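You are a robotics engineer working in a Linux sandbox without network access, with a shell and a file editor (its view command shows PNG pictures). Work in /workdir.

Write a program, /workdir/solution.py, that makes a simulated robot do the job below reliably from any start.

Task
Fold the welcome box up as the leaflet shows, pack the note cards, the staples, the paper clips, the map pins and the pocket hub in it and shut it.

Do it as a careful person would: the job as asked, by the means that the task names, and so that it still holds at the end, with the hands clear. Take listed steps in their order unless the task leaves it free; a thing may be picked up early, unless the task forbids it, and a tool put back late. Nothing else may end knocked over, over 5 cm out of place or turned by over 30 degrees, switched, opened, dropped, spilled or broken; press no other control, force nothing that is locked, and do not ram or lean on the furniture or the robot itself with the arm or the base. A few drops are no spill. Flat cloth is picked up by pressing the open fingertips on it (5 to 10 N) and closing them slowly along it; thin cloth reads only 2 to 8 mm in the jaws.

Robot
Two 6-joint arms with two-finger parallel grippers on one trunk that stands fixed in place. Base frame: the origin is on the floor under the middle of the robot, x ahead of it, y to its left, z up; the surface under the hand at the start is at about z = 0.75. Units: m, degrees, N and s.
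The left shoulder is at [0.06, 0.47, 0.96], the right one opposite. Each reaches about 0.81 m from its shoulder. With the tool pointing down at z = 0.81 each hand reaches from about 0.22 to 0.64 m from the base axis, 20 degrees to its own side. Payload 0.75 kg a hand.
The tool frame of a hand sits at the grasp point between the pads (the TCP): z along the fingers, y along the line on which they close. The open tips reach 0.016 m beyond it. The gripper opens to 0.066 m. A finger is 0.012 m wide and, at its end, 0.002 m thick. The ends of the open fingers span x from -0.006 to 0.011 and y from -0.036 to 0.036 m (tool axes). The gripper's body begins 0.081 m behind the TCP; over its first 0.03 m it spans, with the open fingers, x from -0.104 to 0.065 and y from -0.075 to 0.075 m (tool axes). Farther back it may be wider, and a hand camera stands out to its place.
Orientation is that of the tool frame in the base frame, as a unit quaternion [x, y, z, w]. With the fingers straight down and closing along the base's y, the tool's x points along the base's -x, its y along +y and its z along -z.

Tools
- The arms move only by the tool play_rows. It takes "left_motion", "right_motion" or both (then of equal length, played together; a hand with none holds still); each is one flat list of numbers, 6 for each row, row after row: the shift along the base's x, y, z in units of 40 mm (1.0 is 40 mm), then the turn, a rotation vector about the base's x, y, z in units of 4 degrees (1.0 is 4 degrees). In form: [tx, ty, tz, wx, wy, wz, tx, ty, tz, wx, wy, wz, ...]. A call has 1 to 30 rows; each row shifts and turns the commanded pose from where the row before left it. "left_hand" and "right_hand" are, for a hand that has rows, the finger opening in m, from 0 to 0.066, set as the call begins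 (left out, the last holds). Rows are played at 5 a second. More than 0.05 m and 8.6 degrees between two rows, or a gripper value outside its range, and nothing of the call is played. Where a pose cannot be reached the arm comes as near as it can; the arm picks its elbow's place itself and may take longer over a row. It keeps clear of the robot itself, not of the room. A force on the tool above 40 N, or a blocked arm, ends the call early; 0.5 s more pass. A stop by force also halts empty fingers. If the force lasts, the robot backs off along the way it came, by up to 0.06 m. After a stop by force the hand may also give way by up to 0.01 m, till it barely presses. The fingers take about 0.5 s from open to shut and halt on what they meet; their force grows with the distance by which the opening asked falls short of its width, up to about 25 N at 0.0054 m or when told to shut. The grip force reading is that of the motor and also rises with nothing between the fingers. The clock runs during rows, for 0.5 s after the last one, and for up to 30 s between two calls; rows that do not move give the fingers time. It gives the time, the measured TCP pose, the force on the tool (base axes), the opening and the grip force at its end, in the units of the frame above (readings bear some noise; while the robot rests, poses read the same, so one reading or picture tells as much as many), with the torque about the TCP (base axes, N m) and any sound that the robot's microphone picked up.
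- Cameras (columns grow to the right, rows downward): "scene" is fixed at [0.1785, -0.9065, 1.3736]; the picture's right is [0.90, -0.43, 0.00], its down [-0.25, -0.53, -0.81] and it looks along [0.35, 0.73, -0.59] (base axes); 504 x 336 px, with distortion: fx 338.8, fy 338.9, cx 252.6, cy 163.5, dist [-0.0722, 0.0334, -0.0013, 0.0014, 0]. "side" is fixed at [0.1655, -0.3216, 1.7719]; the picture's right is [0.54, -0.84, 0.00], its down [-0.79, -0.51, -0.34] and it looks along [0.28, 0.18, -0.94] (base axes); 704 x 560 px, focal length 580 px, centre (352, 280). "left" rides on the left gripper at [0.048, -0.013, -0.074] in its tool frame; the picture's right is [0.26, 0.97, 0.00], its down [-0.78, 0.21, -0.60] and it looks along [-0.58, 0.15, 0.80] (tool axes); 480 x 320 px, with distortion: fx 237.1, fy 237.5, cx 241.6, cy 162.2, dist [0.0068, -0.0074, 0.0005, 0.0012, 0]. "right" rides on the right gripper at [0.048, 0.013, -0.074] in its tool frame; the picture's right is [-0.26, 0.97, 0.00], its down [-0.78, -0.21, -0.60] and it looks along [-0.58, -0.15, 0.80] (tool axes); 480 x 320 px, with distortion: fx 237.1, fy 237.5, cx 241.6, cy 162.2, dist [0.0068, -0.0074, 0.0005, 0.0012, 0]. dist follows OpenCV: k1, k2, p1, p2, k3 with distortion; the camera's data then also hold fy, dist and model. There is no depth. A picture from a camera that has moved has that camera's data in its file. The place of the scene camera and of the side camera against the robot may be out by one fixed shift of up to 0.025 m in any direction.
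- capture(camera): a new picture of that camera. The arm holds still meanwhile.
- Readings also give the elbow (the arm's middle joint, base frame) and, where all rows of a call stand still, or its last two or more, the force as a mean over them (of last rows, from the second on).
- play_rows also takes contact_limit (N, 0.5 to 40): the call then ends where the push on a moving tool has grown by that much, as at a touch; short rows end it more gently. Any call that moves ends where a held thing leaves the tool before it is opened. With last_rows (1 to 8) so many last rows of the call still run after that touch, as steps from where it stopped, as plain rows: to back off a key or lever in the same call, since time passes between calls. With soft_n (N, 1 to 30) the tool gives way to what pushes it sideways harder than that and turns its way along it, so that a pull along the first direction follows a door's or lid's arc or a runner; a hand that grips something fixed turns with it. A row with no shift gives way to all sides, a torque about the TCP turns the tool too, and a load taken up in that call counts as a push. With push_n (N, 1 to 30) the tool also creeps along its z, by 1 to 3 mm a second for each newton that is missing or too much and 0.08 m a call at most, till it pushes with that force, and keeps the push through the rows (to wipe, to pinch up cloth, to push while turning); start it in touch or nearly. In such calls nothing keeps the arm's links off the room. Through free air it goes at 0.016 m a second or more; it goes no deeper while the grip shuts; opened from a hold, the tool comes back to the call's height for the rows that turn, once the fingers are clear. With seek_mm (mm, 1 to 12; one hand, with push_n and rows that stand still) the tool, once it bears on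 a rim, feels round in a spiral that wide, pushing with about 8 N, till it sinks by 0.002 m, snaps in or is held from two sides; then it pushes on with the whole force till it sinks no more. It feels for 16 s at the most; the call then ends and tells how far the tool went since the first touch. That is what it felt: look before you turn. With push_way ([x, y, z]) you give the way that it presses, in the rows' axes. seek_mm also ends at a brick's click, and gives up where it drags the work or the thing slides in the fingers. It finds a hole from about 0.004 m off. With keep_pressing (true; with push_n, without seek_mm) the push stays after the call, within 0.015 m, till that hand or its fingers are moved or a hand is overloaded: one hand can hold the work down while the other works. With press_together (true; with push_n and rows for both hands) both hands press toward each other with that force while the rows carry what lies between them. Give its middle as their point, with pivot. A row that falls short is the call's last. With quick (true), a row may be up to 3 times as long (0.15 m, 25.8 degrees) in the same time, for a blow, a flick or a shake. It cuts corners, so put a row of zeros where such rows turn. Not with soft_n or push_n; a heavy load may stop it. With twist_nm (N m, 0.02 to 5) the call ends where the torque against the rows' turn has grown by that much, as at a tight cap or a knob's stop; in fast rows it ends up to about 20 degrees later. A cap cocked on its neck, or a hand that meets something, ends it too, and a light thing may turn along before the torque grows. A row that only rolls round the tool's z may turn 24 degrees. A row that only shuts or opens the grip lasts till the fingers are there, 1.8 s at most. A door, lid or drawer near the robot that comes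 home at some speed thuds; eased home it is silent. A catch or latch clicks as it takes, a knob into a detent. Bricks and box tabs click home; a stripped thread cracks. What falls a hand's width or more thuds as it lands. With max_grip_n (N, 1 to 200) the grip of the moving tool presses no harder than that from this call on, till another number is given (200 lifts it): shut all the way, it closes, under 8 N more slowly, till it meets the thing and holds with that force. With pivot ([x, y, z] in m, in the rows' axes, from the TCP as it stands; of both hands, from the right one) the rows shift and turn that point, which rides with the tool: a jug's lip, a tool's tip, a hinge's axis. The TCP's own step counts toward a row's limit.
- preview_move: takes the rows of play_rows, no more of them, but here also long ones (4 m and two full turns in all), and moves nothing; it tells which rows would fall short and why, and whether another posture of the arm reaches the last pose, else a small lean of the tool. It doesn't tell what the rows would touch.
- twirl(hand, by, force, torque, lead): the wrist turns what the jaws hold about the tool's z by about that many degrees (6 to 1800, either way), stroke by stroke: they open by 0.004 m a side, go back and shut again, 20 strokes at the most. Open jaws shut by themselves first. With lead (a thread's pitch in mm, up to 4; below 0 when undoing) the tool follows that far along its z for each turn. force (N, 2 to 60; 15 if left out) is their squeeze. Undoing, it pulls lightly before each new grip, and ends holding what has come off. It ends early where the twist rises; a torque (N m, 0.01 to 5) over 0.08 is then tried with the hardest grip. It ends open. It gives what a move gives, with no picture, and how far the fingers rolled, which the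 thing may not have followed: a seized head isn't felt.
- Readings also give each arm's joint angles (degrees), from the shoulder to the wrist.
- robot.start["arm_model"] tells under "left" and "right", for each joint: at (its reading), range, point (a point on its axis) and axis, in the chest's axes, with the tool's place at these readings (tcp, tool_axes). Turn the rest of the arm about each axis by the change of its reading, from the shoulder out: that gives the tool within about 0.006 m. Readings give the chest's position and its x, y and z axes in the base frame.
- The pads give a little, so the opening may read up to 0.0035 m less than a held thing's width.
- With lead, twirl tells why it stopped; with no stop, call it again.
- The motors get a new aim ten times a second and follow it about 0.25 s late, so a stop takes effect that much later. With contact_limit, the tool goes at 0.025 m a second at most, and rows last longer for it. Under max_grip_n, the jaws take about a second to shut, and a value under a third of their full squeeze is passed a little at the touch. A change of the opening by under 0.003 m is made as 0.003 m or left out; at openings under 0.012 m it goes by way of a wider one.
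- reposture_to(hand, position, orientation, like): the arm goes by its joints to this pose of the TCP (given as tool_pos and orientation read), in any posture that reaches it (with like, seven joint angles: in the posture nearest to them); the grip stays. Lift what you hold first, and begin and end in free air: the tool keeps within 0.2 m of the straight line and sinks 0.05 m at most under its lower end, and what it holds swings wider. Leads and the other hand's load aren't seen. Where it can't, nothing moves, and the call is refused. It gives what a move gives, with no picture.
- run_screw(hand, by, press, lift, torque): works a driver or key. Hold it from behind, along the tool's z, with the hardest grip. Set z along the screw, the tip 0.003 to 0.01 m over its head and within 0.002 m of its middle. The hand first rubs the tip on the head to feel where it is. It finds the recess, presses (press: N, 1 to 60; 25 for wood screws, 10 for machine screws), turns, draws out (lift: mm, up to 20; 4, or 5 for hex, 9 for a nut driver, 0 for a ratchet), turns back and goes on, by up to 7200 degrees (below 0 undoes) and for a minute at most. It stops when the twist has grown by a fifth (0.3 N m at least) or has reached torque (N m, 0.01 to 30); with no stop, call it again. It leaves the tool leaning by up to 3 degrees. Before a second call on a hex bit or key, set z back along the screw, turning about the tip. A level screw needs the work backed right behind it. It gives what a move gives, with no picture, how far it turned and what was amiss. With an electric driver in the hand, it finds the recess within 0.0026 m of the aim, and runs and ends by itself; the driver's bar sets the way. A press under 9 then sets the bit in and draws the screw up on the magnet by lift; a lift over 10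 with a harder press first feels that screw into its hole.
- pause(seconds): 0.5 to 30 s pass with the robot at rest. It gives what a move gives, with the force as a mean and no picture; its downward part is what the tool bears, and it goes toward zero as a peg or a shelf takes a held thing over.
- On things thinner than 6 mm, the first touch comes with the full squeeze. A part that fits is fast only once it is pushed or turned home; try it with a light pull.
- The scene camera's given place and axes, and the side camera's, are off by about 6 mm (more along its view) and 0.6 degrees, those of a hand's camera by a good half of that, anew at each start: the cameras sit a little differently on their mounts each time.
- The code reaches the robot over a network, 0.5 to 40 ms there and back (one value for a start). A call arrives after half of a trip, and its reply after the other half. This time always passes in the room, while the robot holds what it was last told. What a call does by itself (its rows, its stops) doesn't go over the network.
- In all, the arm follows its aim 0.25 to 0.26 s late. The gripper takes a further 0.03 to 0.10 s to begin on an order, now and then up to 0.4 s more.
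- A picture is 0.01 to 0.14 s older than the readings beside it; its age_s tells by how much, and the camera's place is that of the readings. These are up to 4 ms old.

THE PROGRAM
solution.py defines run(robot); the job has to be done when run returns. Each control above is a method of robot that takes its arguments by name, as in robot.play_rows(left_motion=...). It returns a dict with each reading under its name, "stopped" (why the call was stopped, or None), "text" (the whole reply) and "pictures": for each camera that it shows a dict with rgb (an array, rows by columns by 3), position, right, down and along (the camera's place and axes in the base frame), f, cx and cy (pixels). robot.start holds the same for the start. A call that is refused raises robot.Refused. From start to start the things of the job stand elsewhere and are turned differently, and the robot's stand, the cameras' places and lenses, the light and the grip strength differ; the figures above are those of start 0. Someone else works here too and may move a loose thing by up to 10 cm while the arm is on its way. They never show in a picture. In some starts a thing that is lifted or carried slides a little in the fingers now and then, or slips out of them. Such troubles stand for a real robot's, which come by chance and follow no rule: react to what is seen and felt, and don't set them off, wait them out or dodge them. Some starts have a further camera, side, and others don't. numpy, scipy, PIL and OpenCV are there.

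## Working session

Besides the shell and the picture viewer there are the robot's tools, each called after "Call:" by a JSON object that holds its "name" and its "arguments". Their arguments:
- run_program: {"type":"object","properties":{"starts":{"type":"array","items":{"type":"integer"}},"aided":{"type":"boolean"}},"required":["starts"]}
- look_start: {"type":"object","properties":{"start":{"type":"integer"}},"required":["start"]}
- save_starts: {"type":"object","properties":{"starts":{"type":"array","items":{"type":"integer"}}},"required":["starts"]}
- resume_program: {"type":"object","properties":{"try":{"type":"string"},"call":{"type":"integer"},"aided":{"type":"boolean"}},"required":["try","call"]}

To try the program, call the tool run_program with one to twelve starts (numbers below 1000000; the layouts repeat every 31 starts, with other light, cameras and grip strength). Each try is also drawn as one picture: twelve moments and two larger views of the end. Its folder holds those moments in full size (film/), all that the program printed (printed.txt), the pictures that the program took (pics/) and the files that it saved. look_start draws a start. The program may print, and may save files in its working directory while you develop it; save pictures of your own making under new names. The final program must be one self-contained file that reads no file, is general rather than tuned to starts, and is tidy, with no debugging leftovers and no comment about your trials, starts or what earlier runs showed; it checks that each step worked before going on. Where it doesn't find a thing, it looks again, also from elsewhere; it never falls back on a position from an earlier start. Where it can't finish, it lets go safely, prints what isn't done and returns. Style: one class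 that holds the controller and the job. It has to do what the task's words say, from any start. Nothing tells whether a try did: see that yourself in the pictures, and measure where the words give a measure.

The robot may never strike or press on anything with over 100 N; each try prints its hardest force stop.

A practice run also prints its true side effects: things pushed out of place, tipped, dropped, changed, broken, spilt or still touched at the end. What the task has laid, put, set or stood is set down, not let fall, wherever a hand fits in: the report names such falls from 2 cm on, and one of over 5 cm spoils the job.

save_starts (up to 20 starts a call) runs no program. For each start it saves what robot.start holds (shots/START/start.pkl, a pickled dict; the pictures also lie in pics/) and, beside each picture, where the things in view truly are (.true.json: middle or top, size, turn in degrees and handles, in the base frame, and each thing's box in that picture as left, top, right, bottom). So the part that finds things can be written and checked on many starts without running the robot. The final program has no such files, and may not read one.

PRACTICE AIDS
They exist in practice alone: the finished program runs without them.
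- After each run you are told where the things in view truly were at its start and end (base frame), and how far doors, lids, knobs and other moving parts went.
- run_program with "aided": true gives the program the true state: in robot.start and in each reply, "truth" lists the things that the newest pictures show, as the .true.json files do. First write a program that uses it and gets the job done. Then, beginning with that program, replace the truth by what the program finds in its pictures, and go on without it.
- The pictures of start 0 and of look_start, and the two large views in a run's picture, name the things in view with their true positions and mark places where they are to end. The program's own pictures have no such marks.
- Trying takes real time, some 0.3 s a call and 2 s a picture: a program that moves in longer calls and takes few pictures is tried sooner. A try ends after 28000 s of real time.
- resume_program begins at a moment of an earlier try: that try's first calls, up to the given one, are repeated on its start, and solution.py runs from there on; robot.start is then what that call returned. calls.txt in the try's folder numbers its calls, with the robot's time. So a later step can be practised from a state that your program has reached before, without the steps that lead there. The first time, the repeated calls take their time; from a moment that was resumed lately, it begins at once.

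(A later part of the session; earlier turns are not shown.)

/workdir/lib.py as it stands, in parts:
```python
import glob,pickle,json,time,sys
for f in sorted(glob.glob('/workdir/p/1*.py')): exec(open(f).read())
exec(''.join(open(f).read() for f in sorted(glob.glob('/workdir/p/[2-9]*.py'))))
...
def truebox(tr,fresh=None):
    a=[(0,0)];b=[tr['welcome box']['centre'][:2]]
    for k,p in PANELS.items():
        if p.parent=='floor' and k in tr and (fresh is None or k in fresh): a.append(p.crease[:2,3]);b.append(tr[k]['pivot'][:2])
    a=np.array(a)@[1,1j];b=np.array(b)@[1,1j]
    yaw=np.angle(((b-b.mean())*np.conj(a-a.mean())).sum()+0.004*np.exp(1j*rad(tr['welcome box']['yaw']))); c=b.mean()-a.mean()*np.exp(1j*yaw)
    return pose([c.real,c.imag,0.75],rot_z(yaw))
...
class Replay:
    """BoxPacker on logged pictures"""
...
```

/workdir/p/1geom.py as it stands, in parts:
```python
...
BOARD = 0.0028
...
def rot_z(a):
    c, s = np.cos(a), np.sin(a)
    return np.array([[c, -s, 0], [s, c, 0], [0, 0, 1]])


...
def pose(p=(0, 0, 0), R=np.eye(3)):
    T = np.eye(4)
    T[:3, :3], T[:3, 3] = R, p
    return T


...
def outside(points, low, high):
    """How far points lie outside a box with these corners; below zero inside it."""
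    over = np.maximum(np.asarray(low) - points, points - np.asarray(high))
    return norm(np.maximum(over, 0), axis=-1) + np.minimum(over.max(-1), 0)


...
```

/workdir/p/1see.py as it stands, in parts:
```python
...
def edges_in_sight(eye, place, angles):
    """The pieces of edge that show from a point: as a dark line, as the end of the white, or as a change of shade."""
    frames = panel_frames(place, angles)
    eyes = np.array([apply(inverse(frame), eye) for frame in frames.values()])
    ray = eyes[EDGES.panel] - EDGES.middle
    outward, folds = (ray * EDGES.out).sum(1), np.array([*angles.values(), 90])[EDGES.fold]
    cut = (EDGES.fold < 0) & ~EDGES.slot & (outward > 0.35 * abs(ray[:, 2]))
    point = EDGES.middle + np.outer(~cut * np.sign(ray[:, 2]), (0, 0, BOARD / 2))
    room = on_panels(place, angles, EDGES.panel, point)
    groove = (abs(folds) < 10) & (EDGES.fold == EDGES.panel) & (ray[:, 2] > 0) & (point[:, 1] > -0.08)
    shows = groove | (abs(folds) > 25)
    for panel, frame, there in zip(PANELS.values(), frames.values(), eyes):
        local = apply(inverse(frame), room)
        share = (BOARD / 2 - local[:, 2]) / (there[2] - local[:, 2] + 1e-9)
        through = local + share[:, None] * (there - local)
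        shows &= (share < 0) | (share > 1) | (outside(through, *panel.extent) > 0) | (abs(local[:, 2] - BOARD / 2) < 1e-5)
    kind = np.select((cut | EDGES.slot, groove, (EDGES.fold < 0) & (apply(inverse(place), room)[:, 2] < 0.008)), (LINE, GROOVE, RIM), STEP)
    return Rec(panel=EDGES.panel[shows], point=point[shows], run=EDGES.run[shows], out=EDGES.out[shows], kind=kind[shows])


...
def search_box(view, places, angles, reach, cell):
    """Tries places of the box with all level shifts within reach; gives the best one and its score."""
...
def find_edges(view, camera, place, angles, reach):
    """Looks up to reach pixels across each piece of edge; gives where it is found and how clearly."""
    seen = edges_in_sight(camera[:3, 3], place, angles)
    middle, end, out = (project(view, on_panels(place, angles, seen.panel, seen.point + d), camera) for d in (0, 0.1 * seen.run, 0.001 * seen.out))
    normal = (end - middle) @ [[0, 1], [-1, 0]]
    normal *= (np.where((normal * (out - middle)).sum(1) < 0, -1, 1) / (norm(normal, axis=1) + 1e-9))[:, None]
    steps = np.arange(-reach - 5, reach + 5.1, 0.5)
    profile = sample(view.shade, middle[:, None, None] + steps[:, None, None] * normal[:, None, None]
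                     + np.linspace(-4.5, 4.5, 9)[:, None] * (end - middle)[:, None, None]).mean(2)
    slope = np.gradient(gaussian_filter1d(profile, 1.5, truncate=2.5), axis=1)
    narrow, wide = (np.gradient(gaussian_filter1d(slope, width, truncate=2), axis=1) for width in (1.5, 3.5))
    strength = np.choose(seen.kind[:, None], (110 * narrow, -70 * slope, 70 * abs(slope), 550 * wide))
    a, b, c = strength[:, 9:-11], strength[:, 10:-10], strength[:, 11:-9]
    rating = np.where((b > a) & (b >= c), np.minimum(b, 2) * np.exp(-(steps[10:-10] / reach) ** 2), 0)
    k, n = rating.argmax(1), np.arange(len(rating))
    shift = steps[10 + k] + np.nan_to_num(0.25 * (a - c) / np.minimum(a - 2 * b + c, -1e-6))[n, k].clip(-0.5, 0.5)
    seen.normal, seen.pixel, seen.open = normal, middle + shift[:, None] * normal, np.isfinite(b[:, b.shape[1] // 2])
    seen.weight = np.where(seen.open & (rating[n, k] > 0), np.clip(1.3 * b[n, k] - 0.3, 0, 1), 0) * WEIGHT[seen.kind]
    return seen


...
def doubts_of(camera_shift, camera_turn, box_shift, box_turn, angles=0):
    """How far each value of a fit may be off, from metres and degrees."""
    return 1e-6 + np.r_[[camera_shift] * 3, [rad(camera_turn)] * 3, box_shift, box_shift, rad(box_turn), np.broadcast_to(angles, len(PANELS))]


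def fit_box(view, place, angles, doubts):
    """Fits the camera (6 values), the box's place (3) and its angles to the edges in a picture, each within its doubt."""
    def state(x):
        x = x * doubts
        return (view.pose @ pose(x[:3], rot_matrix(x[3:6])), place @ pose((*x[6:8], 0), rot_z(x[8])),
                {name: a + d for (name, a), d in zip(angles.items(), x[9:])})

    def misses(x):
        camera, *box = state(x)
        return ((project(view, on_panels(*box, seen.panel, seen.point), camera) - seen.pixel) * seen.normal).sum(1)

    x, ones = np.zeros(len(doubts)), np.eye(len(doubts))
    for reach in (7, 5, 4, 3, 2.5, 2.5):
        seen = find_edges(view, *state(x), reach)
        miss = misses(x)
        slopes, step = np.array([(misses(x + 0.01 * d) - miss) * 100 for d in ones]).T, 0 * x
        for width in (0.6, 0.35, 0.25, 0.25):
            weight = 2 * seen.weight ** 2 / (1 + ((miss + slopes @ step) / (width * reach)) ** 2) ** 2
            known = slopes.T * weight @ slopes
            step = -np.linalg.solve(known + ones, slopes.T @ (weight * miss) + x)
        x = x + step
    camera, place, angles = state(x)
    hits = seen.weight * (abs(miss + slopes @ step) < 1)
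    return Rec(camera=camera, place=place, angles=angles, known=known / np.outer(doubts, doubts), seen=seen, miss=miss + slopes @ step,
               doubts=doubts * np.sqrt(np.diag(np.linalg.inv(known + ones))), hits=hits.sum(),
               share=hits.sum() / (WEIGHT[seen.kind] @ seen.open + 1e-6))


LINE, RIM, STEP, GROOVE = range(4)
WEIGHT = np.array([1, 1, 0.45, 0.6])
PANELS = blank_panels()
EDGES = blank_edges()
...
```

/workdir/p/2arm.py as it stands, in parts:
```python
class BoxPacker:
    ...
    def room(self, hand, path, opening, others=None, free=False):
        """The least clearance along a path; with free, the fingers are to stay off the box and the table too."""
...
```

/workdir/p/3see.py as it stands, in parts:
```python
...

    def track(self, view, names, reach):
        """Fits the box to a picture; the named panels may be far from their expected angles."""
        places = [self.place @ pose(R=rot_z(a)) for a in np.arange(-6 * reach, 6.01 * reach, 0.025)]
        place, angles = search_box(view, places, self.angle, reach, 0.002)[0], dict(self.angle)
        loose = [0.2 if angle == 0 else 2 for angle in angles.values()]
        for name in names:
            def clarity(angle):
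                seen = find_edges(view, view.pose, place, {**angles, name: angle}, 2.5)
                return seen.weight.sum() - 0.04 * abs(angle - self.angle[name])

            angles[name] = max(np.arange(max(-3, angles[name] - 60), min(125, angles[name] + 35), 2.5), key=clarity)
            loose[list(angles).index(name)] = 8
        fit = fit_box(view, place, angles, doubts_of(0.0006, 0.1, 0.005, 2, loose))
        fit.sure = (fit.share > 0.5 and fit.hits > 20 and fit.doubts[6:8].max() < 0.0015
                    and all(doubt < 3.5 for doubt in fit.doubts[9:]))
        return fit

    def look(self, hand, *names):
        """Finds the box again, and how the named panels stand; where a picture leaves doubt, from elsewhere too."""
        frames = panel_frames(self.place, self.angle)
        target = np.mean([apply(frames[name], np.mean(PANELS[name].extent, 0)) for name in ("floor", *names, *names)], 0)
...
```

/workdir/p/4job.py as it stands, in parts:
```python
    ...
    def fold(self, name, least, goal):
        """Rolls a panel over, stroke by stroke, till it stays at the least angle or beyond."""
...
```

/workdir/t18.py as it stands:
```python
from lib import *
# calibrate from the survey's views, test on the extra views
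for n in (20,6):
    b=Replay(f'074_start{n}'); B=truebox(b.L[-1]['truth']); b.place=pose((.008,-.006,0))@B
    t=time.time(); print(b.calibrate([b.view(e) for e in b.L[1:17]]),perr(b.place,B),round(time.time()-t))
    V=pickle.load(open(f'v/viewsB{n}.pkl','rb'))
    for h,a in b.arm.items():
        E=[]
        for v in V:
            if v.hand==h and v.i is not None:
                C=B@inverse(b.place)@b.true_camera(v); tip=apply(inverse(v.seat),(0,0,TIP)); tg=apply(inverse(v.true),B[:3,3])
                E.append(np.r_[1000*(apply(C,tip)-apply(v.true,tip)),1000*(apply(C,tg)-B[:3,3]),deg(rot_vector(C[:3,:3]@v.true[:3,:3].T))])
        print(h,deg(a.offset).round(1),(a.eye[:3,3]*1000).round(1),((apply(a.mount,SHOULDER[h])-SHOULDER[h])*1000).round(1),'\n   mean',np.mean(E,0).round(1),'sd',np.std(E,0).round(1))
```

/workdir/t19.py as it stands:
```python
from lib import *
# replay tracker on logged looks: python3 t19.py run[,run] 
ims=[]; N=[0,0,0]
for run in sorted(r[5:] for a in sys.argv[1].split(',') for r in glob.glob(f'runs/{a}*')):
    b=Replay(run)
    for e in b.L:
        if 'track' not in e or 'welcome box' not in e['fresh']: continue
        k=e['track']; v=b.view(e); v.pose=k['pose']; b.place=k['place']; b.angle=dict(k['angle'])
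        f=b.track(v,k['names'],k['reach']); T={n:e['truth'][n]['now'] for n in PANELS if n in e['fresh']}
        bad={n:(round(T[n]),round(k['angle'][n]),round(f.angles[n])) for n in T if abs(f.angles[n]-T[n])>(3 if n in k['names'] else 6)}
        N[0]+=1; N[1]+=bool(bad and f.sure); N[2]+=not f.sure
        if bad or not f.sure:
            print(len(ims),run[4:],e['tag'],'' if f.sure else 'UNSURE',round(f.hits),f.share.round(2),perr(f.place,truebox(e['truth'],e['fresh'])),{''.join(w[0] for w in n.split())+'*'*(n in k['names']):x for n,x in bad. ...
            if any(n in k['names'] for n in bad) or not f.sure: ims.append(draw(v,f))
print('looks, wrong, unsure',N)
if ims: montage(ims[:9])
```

View /workdir/v/a.png

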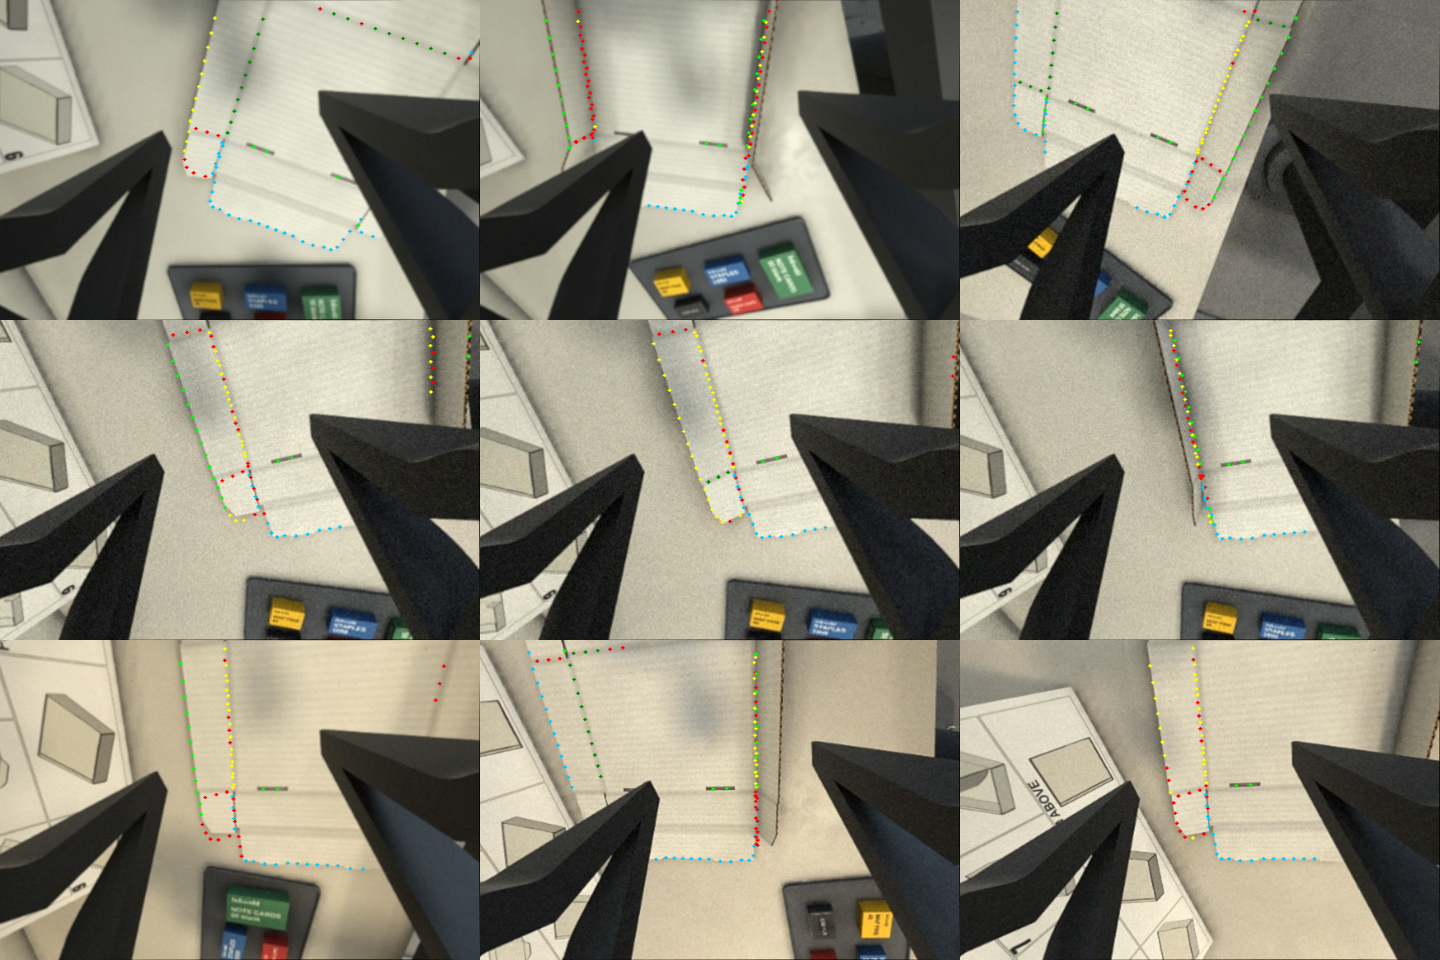

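```bash
cd /workdir; cat > ed.py <<'EOF'
def sub(f,a,b):
    f='/workdir/p/'+f+'.py'; s=open(f).read(); assert s.count(a)==1,(f,s.count(a),a); open(f,'w').write(s.replace(a,b))
def method(f,name,new):
    """replace a def (function or method) by new text"""
    import re
    f='/workdir/p/'+f+'.py'; s=open(f).read()
    m=re.search(r'^( *)def '+name+r'\(.*\n(?:\n*\1 .*\n)*',s,re.M); assert m,name
    open(f,'w').write(s[:m.start()]+new.strip('\n')+'\n'+s[m.end():] if new else s[:m.start()]+s[m.end():].lstrip('\n'))
EOF
python3 - <<'EOF'
from ed import *
sub('1see','''    seen.weight = np.where(seen.open & (rating[n, k] > 0), np.clip(1.3 * b[n, k] - 0.3, 0, 1), 0) * WEIGHT[seen.kind]
''','''    apart = middle[:, None] - middle
    seen.worth = seen.open * WEIGHT[seen.kind] / np.exp(-(apart ** 2).sum(2) / 30 - (apart * normal).sum(2) ** 2 / 9).sum(1)
    seen.weight = seen.worth * np.where(rating[n, k] > 0, np.clip(1.3 * b[n, k] - 0.3, 0, 1), 0)
    found = np.nan_to_num(b[n, k] * np.exp(-(shift / reach) ** 2)) * (rating[n, k] > 0)
    seen.clarity = seen.worth @ np.where(seen.kind == LINE, np.minimum(found, 4) / 1.5 - 0.8, np.minimum(found, 1) - 0.4)
''')
sub('1see',"(WEIGHT[seen.kind] @ seen.open + 1e-6)","(seen.worth.sum() + 1e-6)")
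sub('3see','''                seen = find_edges(view, view.pose, place, {**angles, name: angle}, 2.5)
                return seen.weight.sum() - 0.04 * abs(angle - self.angle[name])
''','''                return find_edges(view, view.pose, place, {**angles, name: angle}, 2.5).clarity - 0.02 * abs(angle - self.angle[name])
''')
sub('3see',"np.arange(max(-3, angles[name] - 60), min(125, angles[name] + 35), 2.5)","np.arange(max(-50 if \"ear\" in name else -3, angles[name] - 60), min(125, angles[name] + 35), 2.5)")
EOF
sed -i "s/b.angle=dict(k\['angle'\])/b.angle=dict(k['angle'])\n        if run<'074':\n            b.angle.update({n:e['truth'][n]['now'] for n in PANELS if 'ear' in n and n in e['truth'] and k['names'] and n[:4]!=k['names'][0][:4]})\n            if k['names'] and 'side' in k['names'][0] and b.angle[k['names'][0]]>75: k['names']+=tuple(k['names'][0][:-4]+x for x in('front ear','back ear'))/" t19.py; python3 t19.py 073; python3 t18.py | grep -A1 cal
```

```text
0 start0 65 UNSURE 41 0.76 [-4.9  0.2  0.1] {'ls*': (27, 53, 7)}
1 start0 99 UNSURE 57 0.87 [-4.3 -1.3  0.2] {'lbe*': (-11, 0, 0)}
2 start0 114 UNSURE 47 0.85 [-4.3 -0.8  0.3] {'lbe*': (-27, -11, -10)}
3 start0 189 UNSURE 46 0.78 [-4.6 -0.7  0.2] {'rbe*': (-33, 0, 0)}
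4 start0 205 UNSURE 40 0.78 [-5.   0.   0.1] {'rbe*': (-40, -33, -32)}
5 start0 241  51 0.87 [-4.9 -0.5  0.3] {'rfe': (-40, -32, -33)}
5 start0 251  39 0.71 [-4.6 -1.2  0.4] {'rfe': (-40, -33, -33)}
5 start20 72  60 0.89 [-2.8  3.3  1.2] {'rs*': (34, 46, 31)}
6 start20 103 UNSURE 52 0.9 [-3.1  2.6  1.2] {'rbe*': (-33, 0, -12)}
7 start20 120 UNSURE 59 0.92 [-3.   2.   1.3] {}
8 start20 129  46 0.81 [-3.   1.2  1.4] {'rfe': (-42, -34, -34), 'rbe': (-42, -33, -33)}
8 start20 146  41 0.97 [-3.1  1.9  1.1] {'ls*': (0, 58, 4)}
9 start20 163 UNSURE 19 0.51 [ 1.4 -0.1  2.5] {'ls*': (5, 56, 40)}
10 start20 180  28 0.79 [-1.6 -0.   1.6] {'ls*': (33, 50, 40)}
11 start20 213 UNSURE 36 0.84 [-2.1  0.2  1.1] {}
12 start20 228 UNSURE 38 0.91 [-3.9  0.5  1. ] {'lbe*': (-11, 0, 0)}
13 start20 243 UNSURE 38 0.89 [-1.9  0.4  1.2] {'lbe*': (-15, -11, -10)}
14 start6 63  28 0.73 [ 6.4 -2.4  0.4] {'ls*': (3, 59, 38)}
15 start8 106 UNSURE 52 0.86 [-0.6  1.   0.2] {'rbe*': (-17, 0, 10)}
16 start8 165 UNSURE 29 1.0 [0.5 0.7 0.4] {}
17 start8 213 UNSURE 39 0.88 [-0.5  1.2  0.2] {'lbe*': (-5, 0, 0)}
18 start8 228 UNSURE 41 0.95 [-0.3  0.4  0.2] {'lbe*': (-16, 0, 0)}
looks, wrong, unsure [56, 7, 15]
cal 3 2 3 2 2 1 1 1 1 2 2 1 1 1 1 3
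True [-7.  -3.8  0.1] 21
--
cal 1 1 1 1 1 2 1 1 1 1 1 1 1 1 1 1
True [ 4.1 -4.4 -0.3] 23
```

```bash
cd /workdir; cat > t20.py <<'EOF'
from lib import *
np.set_printoptions(precision=1)
src=open('p/1see.py').read().replace("    return seen\n","    seen.found=found; return seen\n"); exec(src)
for run,tag in (('073_start6','63'),('073_start20','163'),('073_start20','180'),('073_start0','65'),('073_start0','189'),('073_start8','91'),('073_start20','228')):
    b=Replay(run); e=[e for e in b.L if e['tag']==tag][0]; k=e['track']; v=b.view(e); v.pose=k['pose']; n=k['names'][0]
    A={m:e['truth'][m]['now'] if m in e['truth'] else 0 for m in PANELS}; B=truebox(e['truth'],e['fresh'])
    B=search_box(v,[B@pose(R=rot_z(a)) for a in (-.02,0,.02)],A,0.015,0.002)[0]; B=fit_box(v,B,A,doubts_of(.0006,.1,.005,2,0)).place
    print(run,tag,A[n],np.array([find_edges(v,v.pose,B,{**A,n:a},2.5).clarity for a in np.clip(A[n]-25,0,999)+np.arange(0,50,5)]))
    for a in (A[n],38):
        s=find_edges(v,v.pose,B,{**A,n:a},2.5); m=(s.panel==list(PANELS).index(n))&s.open
        print('   ',a,{int(kd):(int((m&(s.kind==kd)).sum()),float(np.median(s.found[m&(s.kind==kd)]).round(1))) for kd in set(s.kind[m])})
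EOF
python3 t20.py
```

```text
073_start6 63 3.1 [30.5 30.5 21.8 21.4 20.5 19.7 19.5 19.   8.8  4.9]
    3.1 {1: (11, 3.9), 3: (10, 1.2)}
    38 {2: (21, 0.6)}
073_start20 163 5.0 [28.8 28.8 19.2 18.6 17.6 16.6 16.5 16.   2.3  0.8]
    5.0 {1: (11, 3.8), 3: (11, 1.2)}
    38 {2: (22, 1.6)}
073_start20 180 33.1 [21.5 17.8 18.3 18.7 20.6 20.1 18.5  4.5  4.2  1.7]
    33.1 {2: (22, 2.4)}
    38 {2: (22, 2.0)}
073_start0 65 27.1 [33.  29.3 26.1 26.4 26.7 27.7 27.2 14.3 13.2 12.7]
    27.1 {2: (19, 0.6)}
    38 {0: (9, 0.0), 2: (10, 0.4)}
073_start0 189 86.0 [20.  20.5 20.3 20.7 18.7 40.8 13.9 26.1 18.2 16.8]
    86.0 {0: (10, 2.6), 2: (14, 4.6)}
    38 {0: (8, 0.0), 2: (14, 4.4)}
073_start8 91 62.5 [19.5 17.8 16.5 17.  18.7 55.  19.1 17.1 15.3 16.2]
    62.5 {0: (10, 4.9), 2: (10, 2.4)}
    38 {0: (7, 0.0), 2: (10, 2.2)}
073_start20 228 87.3 [ 7.3  7.2  7.3  8.3  9.2 44.7  4.7  4.6 12.6  6.4]
    87.3 {0: (10, 5.0), 2: (11, 1.9)}
    38 {2: (22, 0.7)}
```

```bash
cd /workdir; python3 - <<'EOF'
from ed import *
sub('1see',"    shows = groove | (abs(folds) > 25)\n","    shows = (groove | (abs(folds) > 35)) & np.isfinite(room[:, 0])\n")
sub('1see',"groove = (abs(folds) < 10)","groove = (abs(folds) <= 35)")
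sub('1see',"shows &= (share < 0) | (share > 1) | (outside(through, *panel.extent) > 0) | (abs(local[:, 2] - BOARD / 2) < 1e-5)",
 "shows &= ~((abs(share - 0.5) < 0.5) & (outside(through, *panel.extent) < 0) & (abs(local[:, 2] - BOARD / 2) > 1e-5))")
sub('1see',"out=EDGES.out[shows], kind=kind[shows])","out=EDGES.out[shows], kind=kind[shows],\n               free=EDGES.fold[shows] < 0)")
sub('1see','''    seen.worth = seen.open * WEIGHT[seen.kind] / np.exp(-(apart ** 2).sum(2) / 30 - (apart * normal).sum(2) ** 2 / 9).sum(1)
''','''    alone = seen.open / np.exp(-(apart ** 2).sum(2) / 30 - (apart * normal).sum(2) ** 2 / 9).sum(1)
    seen.worth = alone * WEIGHT[seen.kind]
''')
sub('1see',"seen.worth @ np.where(seen.kind == LINE, np.minimum(found, 4) / 1.5 - 0.8, np.minimum(found, 1) - 0.4)",
 "(alone * seen.free) @ (np.minimum(found, 1) - 0.4 + (seen.kind == LINE) * np.clip(found / 2 - 1, 0, 1))")
method('3see','track','''
    def track(self, view, names, reach):
        """Fits the box to a picture: first without the named panels, which may be far from their expected angles."""
        places = [self.place @ pose(R=rot_z(a)) for a in np.arange(-6 * reach, 6.01 * reach, 0.025)]
        loose = [0.2 if angle == 0 else 2 for angle in self.angle.values()]
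        angles = {**self.angle, **dict.fromkeys(names, np.nan)}
        place = search_box(view, places, angles, reach, 0.002)[0]
        place, angles = fit_box(view, place, angles, doubts_of(0.0006, 0.1, 0.005, 2, loose)).place, dict(self.angle)
        for name in names:
            def clarity(angle):
                return find_edges(view, view.pose, place, {**angles, name: angle}, 2.5).clarity - 0.02 * abs(angle - self.angle[name])

            least = -50 if "ear" in name else -3
            angles[name] = max(np.arange(max(least, angles[name] - 60), min(125, angles[name] + 35), 2.0), key=clarity)
            loose[list(angles).index(name)] = 8
        fit = fit_box(view, place, angles, doubts_of(0.0006, 0.1, 0.005, 2, loose))
        fit.sure = (fit.share > 0.55 and fit.hits > 18 and fit.doubts[6:8].max() < 0.0015
                    and all(doubt < 3.5 for doubt in fit.doubts[9:]))
        return fit
''')
EOF
sed -i "s/for x in('front ear','back ear'))/for x in('front ear',))/; s/if abs(f.angles\[n\]-T\[n\])>(3 if n in k\['names'\] else 6)/if abs(f.angles[n]-T[n])>(3 if n in k['names'] else 6 if run>'074' else 99)/" t19.py;  python3 t19.py 073
```

```text
0 start0 205  36 0.71 [-4.7 -0.1  0.2] {'rfe*': (-40, -33, -31)}
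1 start20 146  41 0.97 [-3.2  2.   1. ] {'ls*': (0, 58, 5)}
2 start20 163  36 0.95 [-3.4  1.7  0.8] {'ls*': (5, 56, 9)}
3 start8 165 UNSURE 35 1.0 [-0.4  1.4  0.2] {}
looks, wrong, unsure [56, 3, 1]
```

```bash
cd /workdir; ls -t src | head -20 | tr '\n' ' '; echo; for r in 061 063 065; do echo == $r; cut -c1-170 runs/${r}_start29/out.txt | tail -14; done
```

```text
arm5.py job5.py old_lock.py old_job.py e4.py ctl.py e3.py flat.py e2.py e1.py dev.py kin.py 
== 061
306 (0.002, 0.016, -4, 0.026) e -5 5 9 F -8 7 -3 op 26.9 4 box 0.402 -0.181 160 
308 (0.002, 0.011, -4, 0.026) e -5 5 14 F -1 1 4 op 26.9 4 box 0.402 -0.181 160 
310 (0.002, 0.008, -4, 0.026) e -5 4 15 F -2 2 7 op 26.2 2 box 0.402 -0.181 160  iw=55
313 sq e -3 1 8 F 5 -6 13 op 17.0 27 box 0.402 -0.181 160  fw=90 wt=73 iw=95
315 wait e -3 -1 7 F 1 -2 11 op 8.5 26 box 0.402 -0.183 160  wt=72 iw=108 ls=88
317 shear 0 e -2 1 6 F -11 10 2 op 8.2 26 box 0.402 -0.183 160 
319 shear 4 e -1 2 5 F -11 8 1 op 8.8 27 box 0.401 -0.182 160 
321 shear 8 e -1 2 4 F -11 9 2 op 9.5 30 box 0.401 -0.182 160 
323 shear 12 e 2 1 2 F -8 9 3 op 11.6 33 box 0.4 -0.181 160  iw=107
325 LOOK  box 0.4 -0.181 160 
real 28 calls 325
== 063
[-67.7055  65.768   42.4904  34.6972  54.3785 -62.7396] [-0.684  -1.8794 -3.    ] -35 1
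317 down 6 e -3 -2 7 F -3 1 14 op 8.5 26 box 0.402 -0.183 160 
319 down 12 e -3 -2 7 F -7 5 18 op 8.5 26 box 0.402 -0.183 160 
321 down 18 e -3 -2 6 F -10 6 23 op 8.5 26 box 0.402 -0.183 160  wt=74 iw=106
323 back e -2 -2 6 F 0 0 -3 op 8.5 26 box 0.402 -0.183 160 
325 open 0.012 e -2 -1 7 F 0 -1 2 op 11.6 0 box 0.402 -0.183 160  wt=76 iw=103
327 open 0.016 e -1 -2 7 F 3 -5 2 op 15.6 0 box 0.402 -0.183 160 
329 LOOK  box 0.402 -0.183 160 
real 14 calls 329
== 065
334 LOOK  box 0.401 -0.183 160  wt=78 iw=101
[ 36.81    14.3453 135.7913   0.     -20.1367   0.    ] [ 44.3032  39.3732  73.5672   0.      67.0595 -25.6968]
340 NOTE heard : click, click
341 10 e -1 0 0 F 0 1 5 op 19.7 0 box 0.401 -0.183 160  wt=81 iw=98
343 down 16 e -2 0 0 F 0 0 14 op 19.7 0 box 0.401 -0.183 160 
345 down 22 e -2 0 -1 F 0 1 20 op 19.7 0 box 0.401 -0.183 160  wt=89 iw=90
347 down 28 e -2 0 -1 F 0 0 24 op 19.7 0 box 0.401 -0.183 160  wt=92 iw=88
349 wait e -2 0 -2 F 0 0 26 op 19.7 0 box 0.401 -0.183 160 
352 LOOK  box 0.396 -0.189 160 
real 36 calls 352
```

```bash
cd /workdir; for r in 070 071; do echo == $r; cut -c1-190 runs/${r}_start29/out.txt | tail -22 | sed 's/room [-0-9.]* L\[[^]]*\]//; s/  */ /g'; done
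```

```text
== 070
511 sweep [90. 20. 0.06 55. ] e -2 5 0 F 3 2 3 op 11.6 0 box 0.389 -0.119 -179 tilt5 wt=93 iw=86 bw=90 lbe=90 l=10
513 sweep [90. 40. 0.07 45. ] e -4 7 0 F -1 5 -2 op 11.6 0 box 0.389 -0.119 -179 tilt7 l=34
515 sweep [90. 55. 0.08 38. ] e -13 19 3 F 6 13 9 op 10.9 0 box 0.396 -0.114 -178 tilt6 rbe=94 lbe=94 l=41
517 sweep [90. 65. 0.09 32. ] e -25 32 1 F 3 19 7 op 11.6 0 box 0.405 -0.106 -173 tilt1 rbe=103 lbe=103
519 sweep [90. 75. 0.1 27. ] e -37 39 11 F 4 23 17 op 11.6 0 box 0.413 -0.098 -167 rbe=111 lbe=111
520 STOP stopped in row 2 (right hand): the force on the tool passed its limit at 40 N (the readings are from after the stop); the commanded pose is now the measured one
520 NOTE stopped in row 2 (right hand) : the force on the tool passed its limit at 40 N (the readings are from after the stop); the commanded pose is now the measured one
 try: job(d)
 ~~~^^^
 File "solution.py", line 788, in job
 way=d.sweep_lid(steps)
 File "solution.py", line 703, in sweep_lid
 self.move(hand, self.on_lid(way, *step), speed=0.05)
 ~~~~~~~~~^^^^^^^^^^^^^^^^^^^^^^^^^^^^^^^^^^^^^^^^^^^
 File "solution.py", line 386, in move
 self.play(hand, path, **options)
 ~~~~~~~~~^^^^^^^^^^^^^^^^^^^^^^^
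 File "solution.py", line 378, in play
 raise Trouble(f"the {hand} arm stopped: {reply['stopped'] or 'a row fell short'}")
<run_path>.Trouble: the right arm stopped: stopped in row 2 (right hand): the force on the tool passed its limit at 40 N (the readings are from after the stop); the commanded pose is now the

real 35 calls 520
== 071
546 sweep [88. 65. 0.09 32. ] e -4 4 0 F 3 4 1 op 11.9 0 box 0.392 -0.122 -174 tilt1 l=63
548 sweep [88. 75. 0.1 27. ] e -3 3 0 F 3 4 2 op 11.9 0 box 0.392 -0.122 -174 tilt1 l=74
550 sweep [88. 83. 0.11 23. ] e -2 2 1 F 2 4 2 op 11.9 0 box 0.392 -0.122 -174 tilt1 l=82
552 sweep [88. 93. 0.12 20. ] e -2 1 0 F 2 3 1 op 11.9 0 box 0.392 -0.122 -174 tilt1 l=92
555 LOOK box 0.392 -0.122 -174 
559 LOOK box 0.392 -0.122 -174 bw=83 l=66
solution.py", line 779, in run
 try: job(d)
 ~~~^^^
 File "solution.py", line 803, in job
 d.let_go('left'); d.wait(10); d.cheat(('left','side','right'))
 ~~~~~~~~^^^^^^^^
 File "solution.py", line 585, in let_go
 self.move(hand, *[pose((0, 0, z)) @ self.aim(hand) for z in (0.0005, 0.001, 0.0015, 0.002, 0.003, 0.006, 0.012, height)],
 ~~~~~~~~~^^^^^^^^^^^^^^^^^^^^^^^^^^^^^^^^^^^^^^^^^^^^^^^^^^^^^^^^^^^^^^^^^^^^^^^^^^^^^^^^^^^^^^^^^^^^^^^^^^^^^^^^^^^^^^^^
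 force=(0, 0, 0))
 ^^^^^^^^^^^^^^^^
 File "solution.py", line 385, in move
 raise Trouble(f"the {hand} arm can't follow its path")
<run_path>.Trouble: the left arm can't follow its path

real 208 calls 559
```

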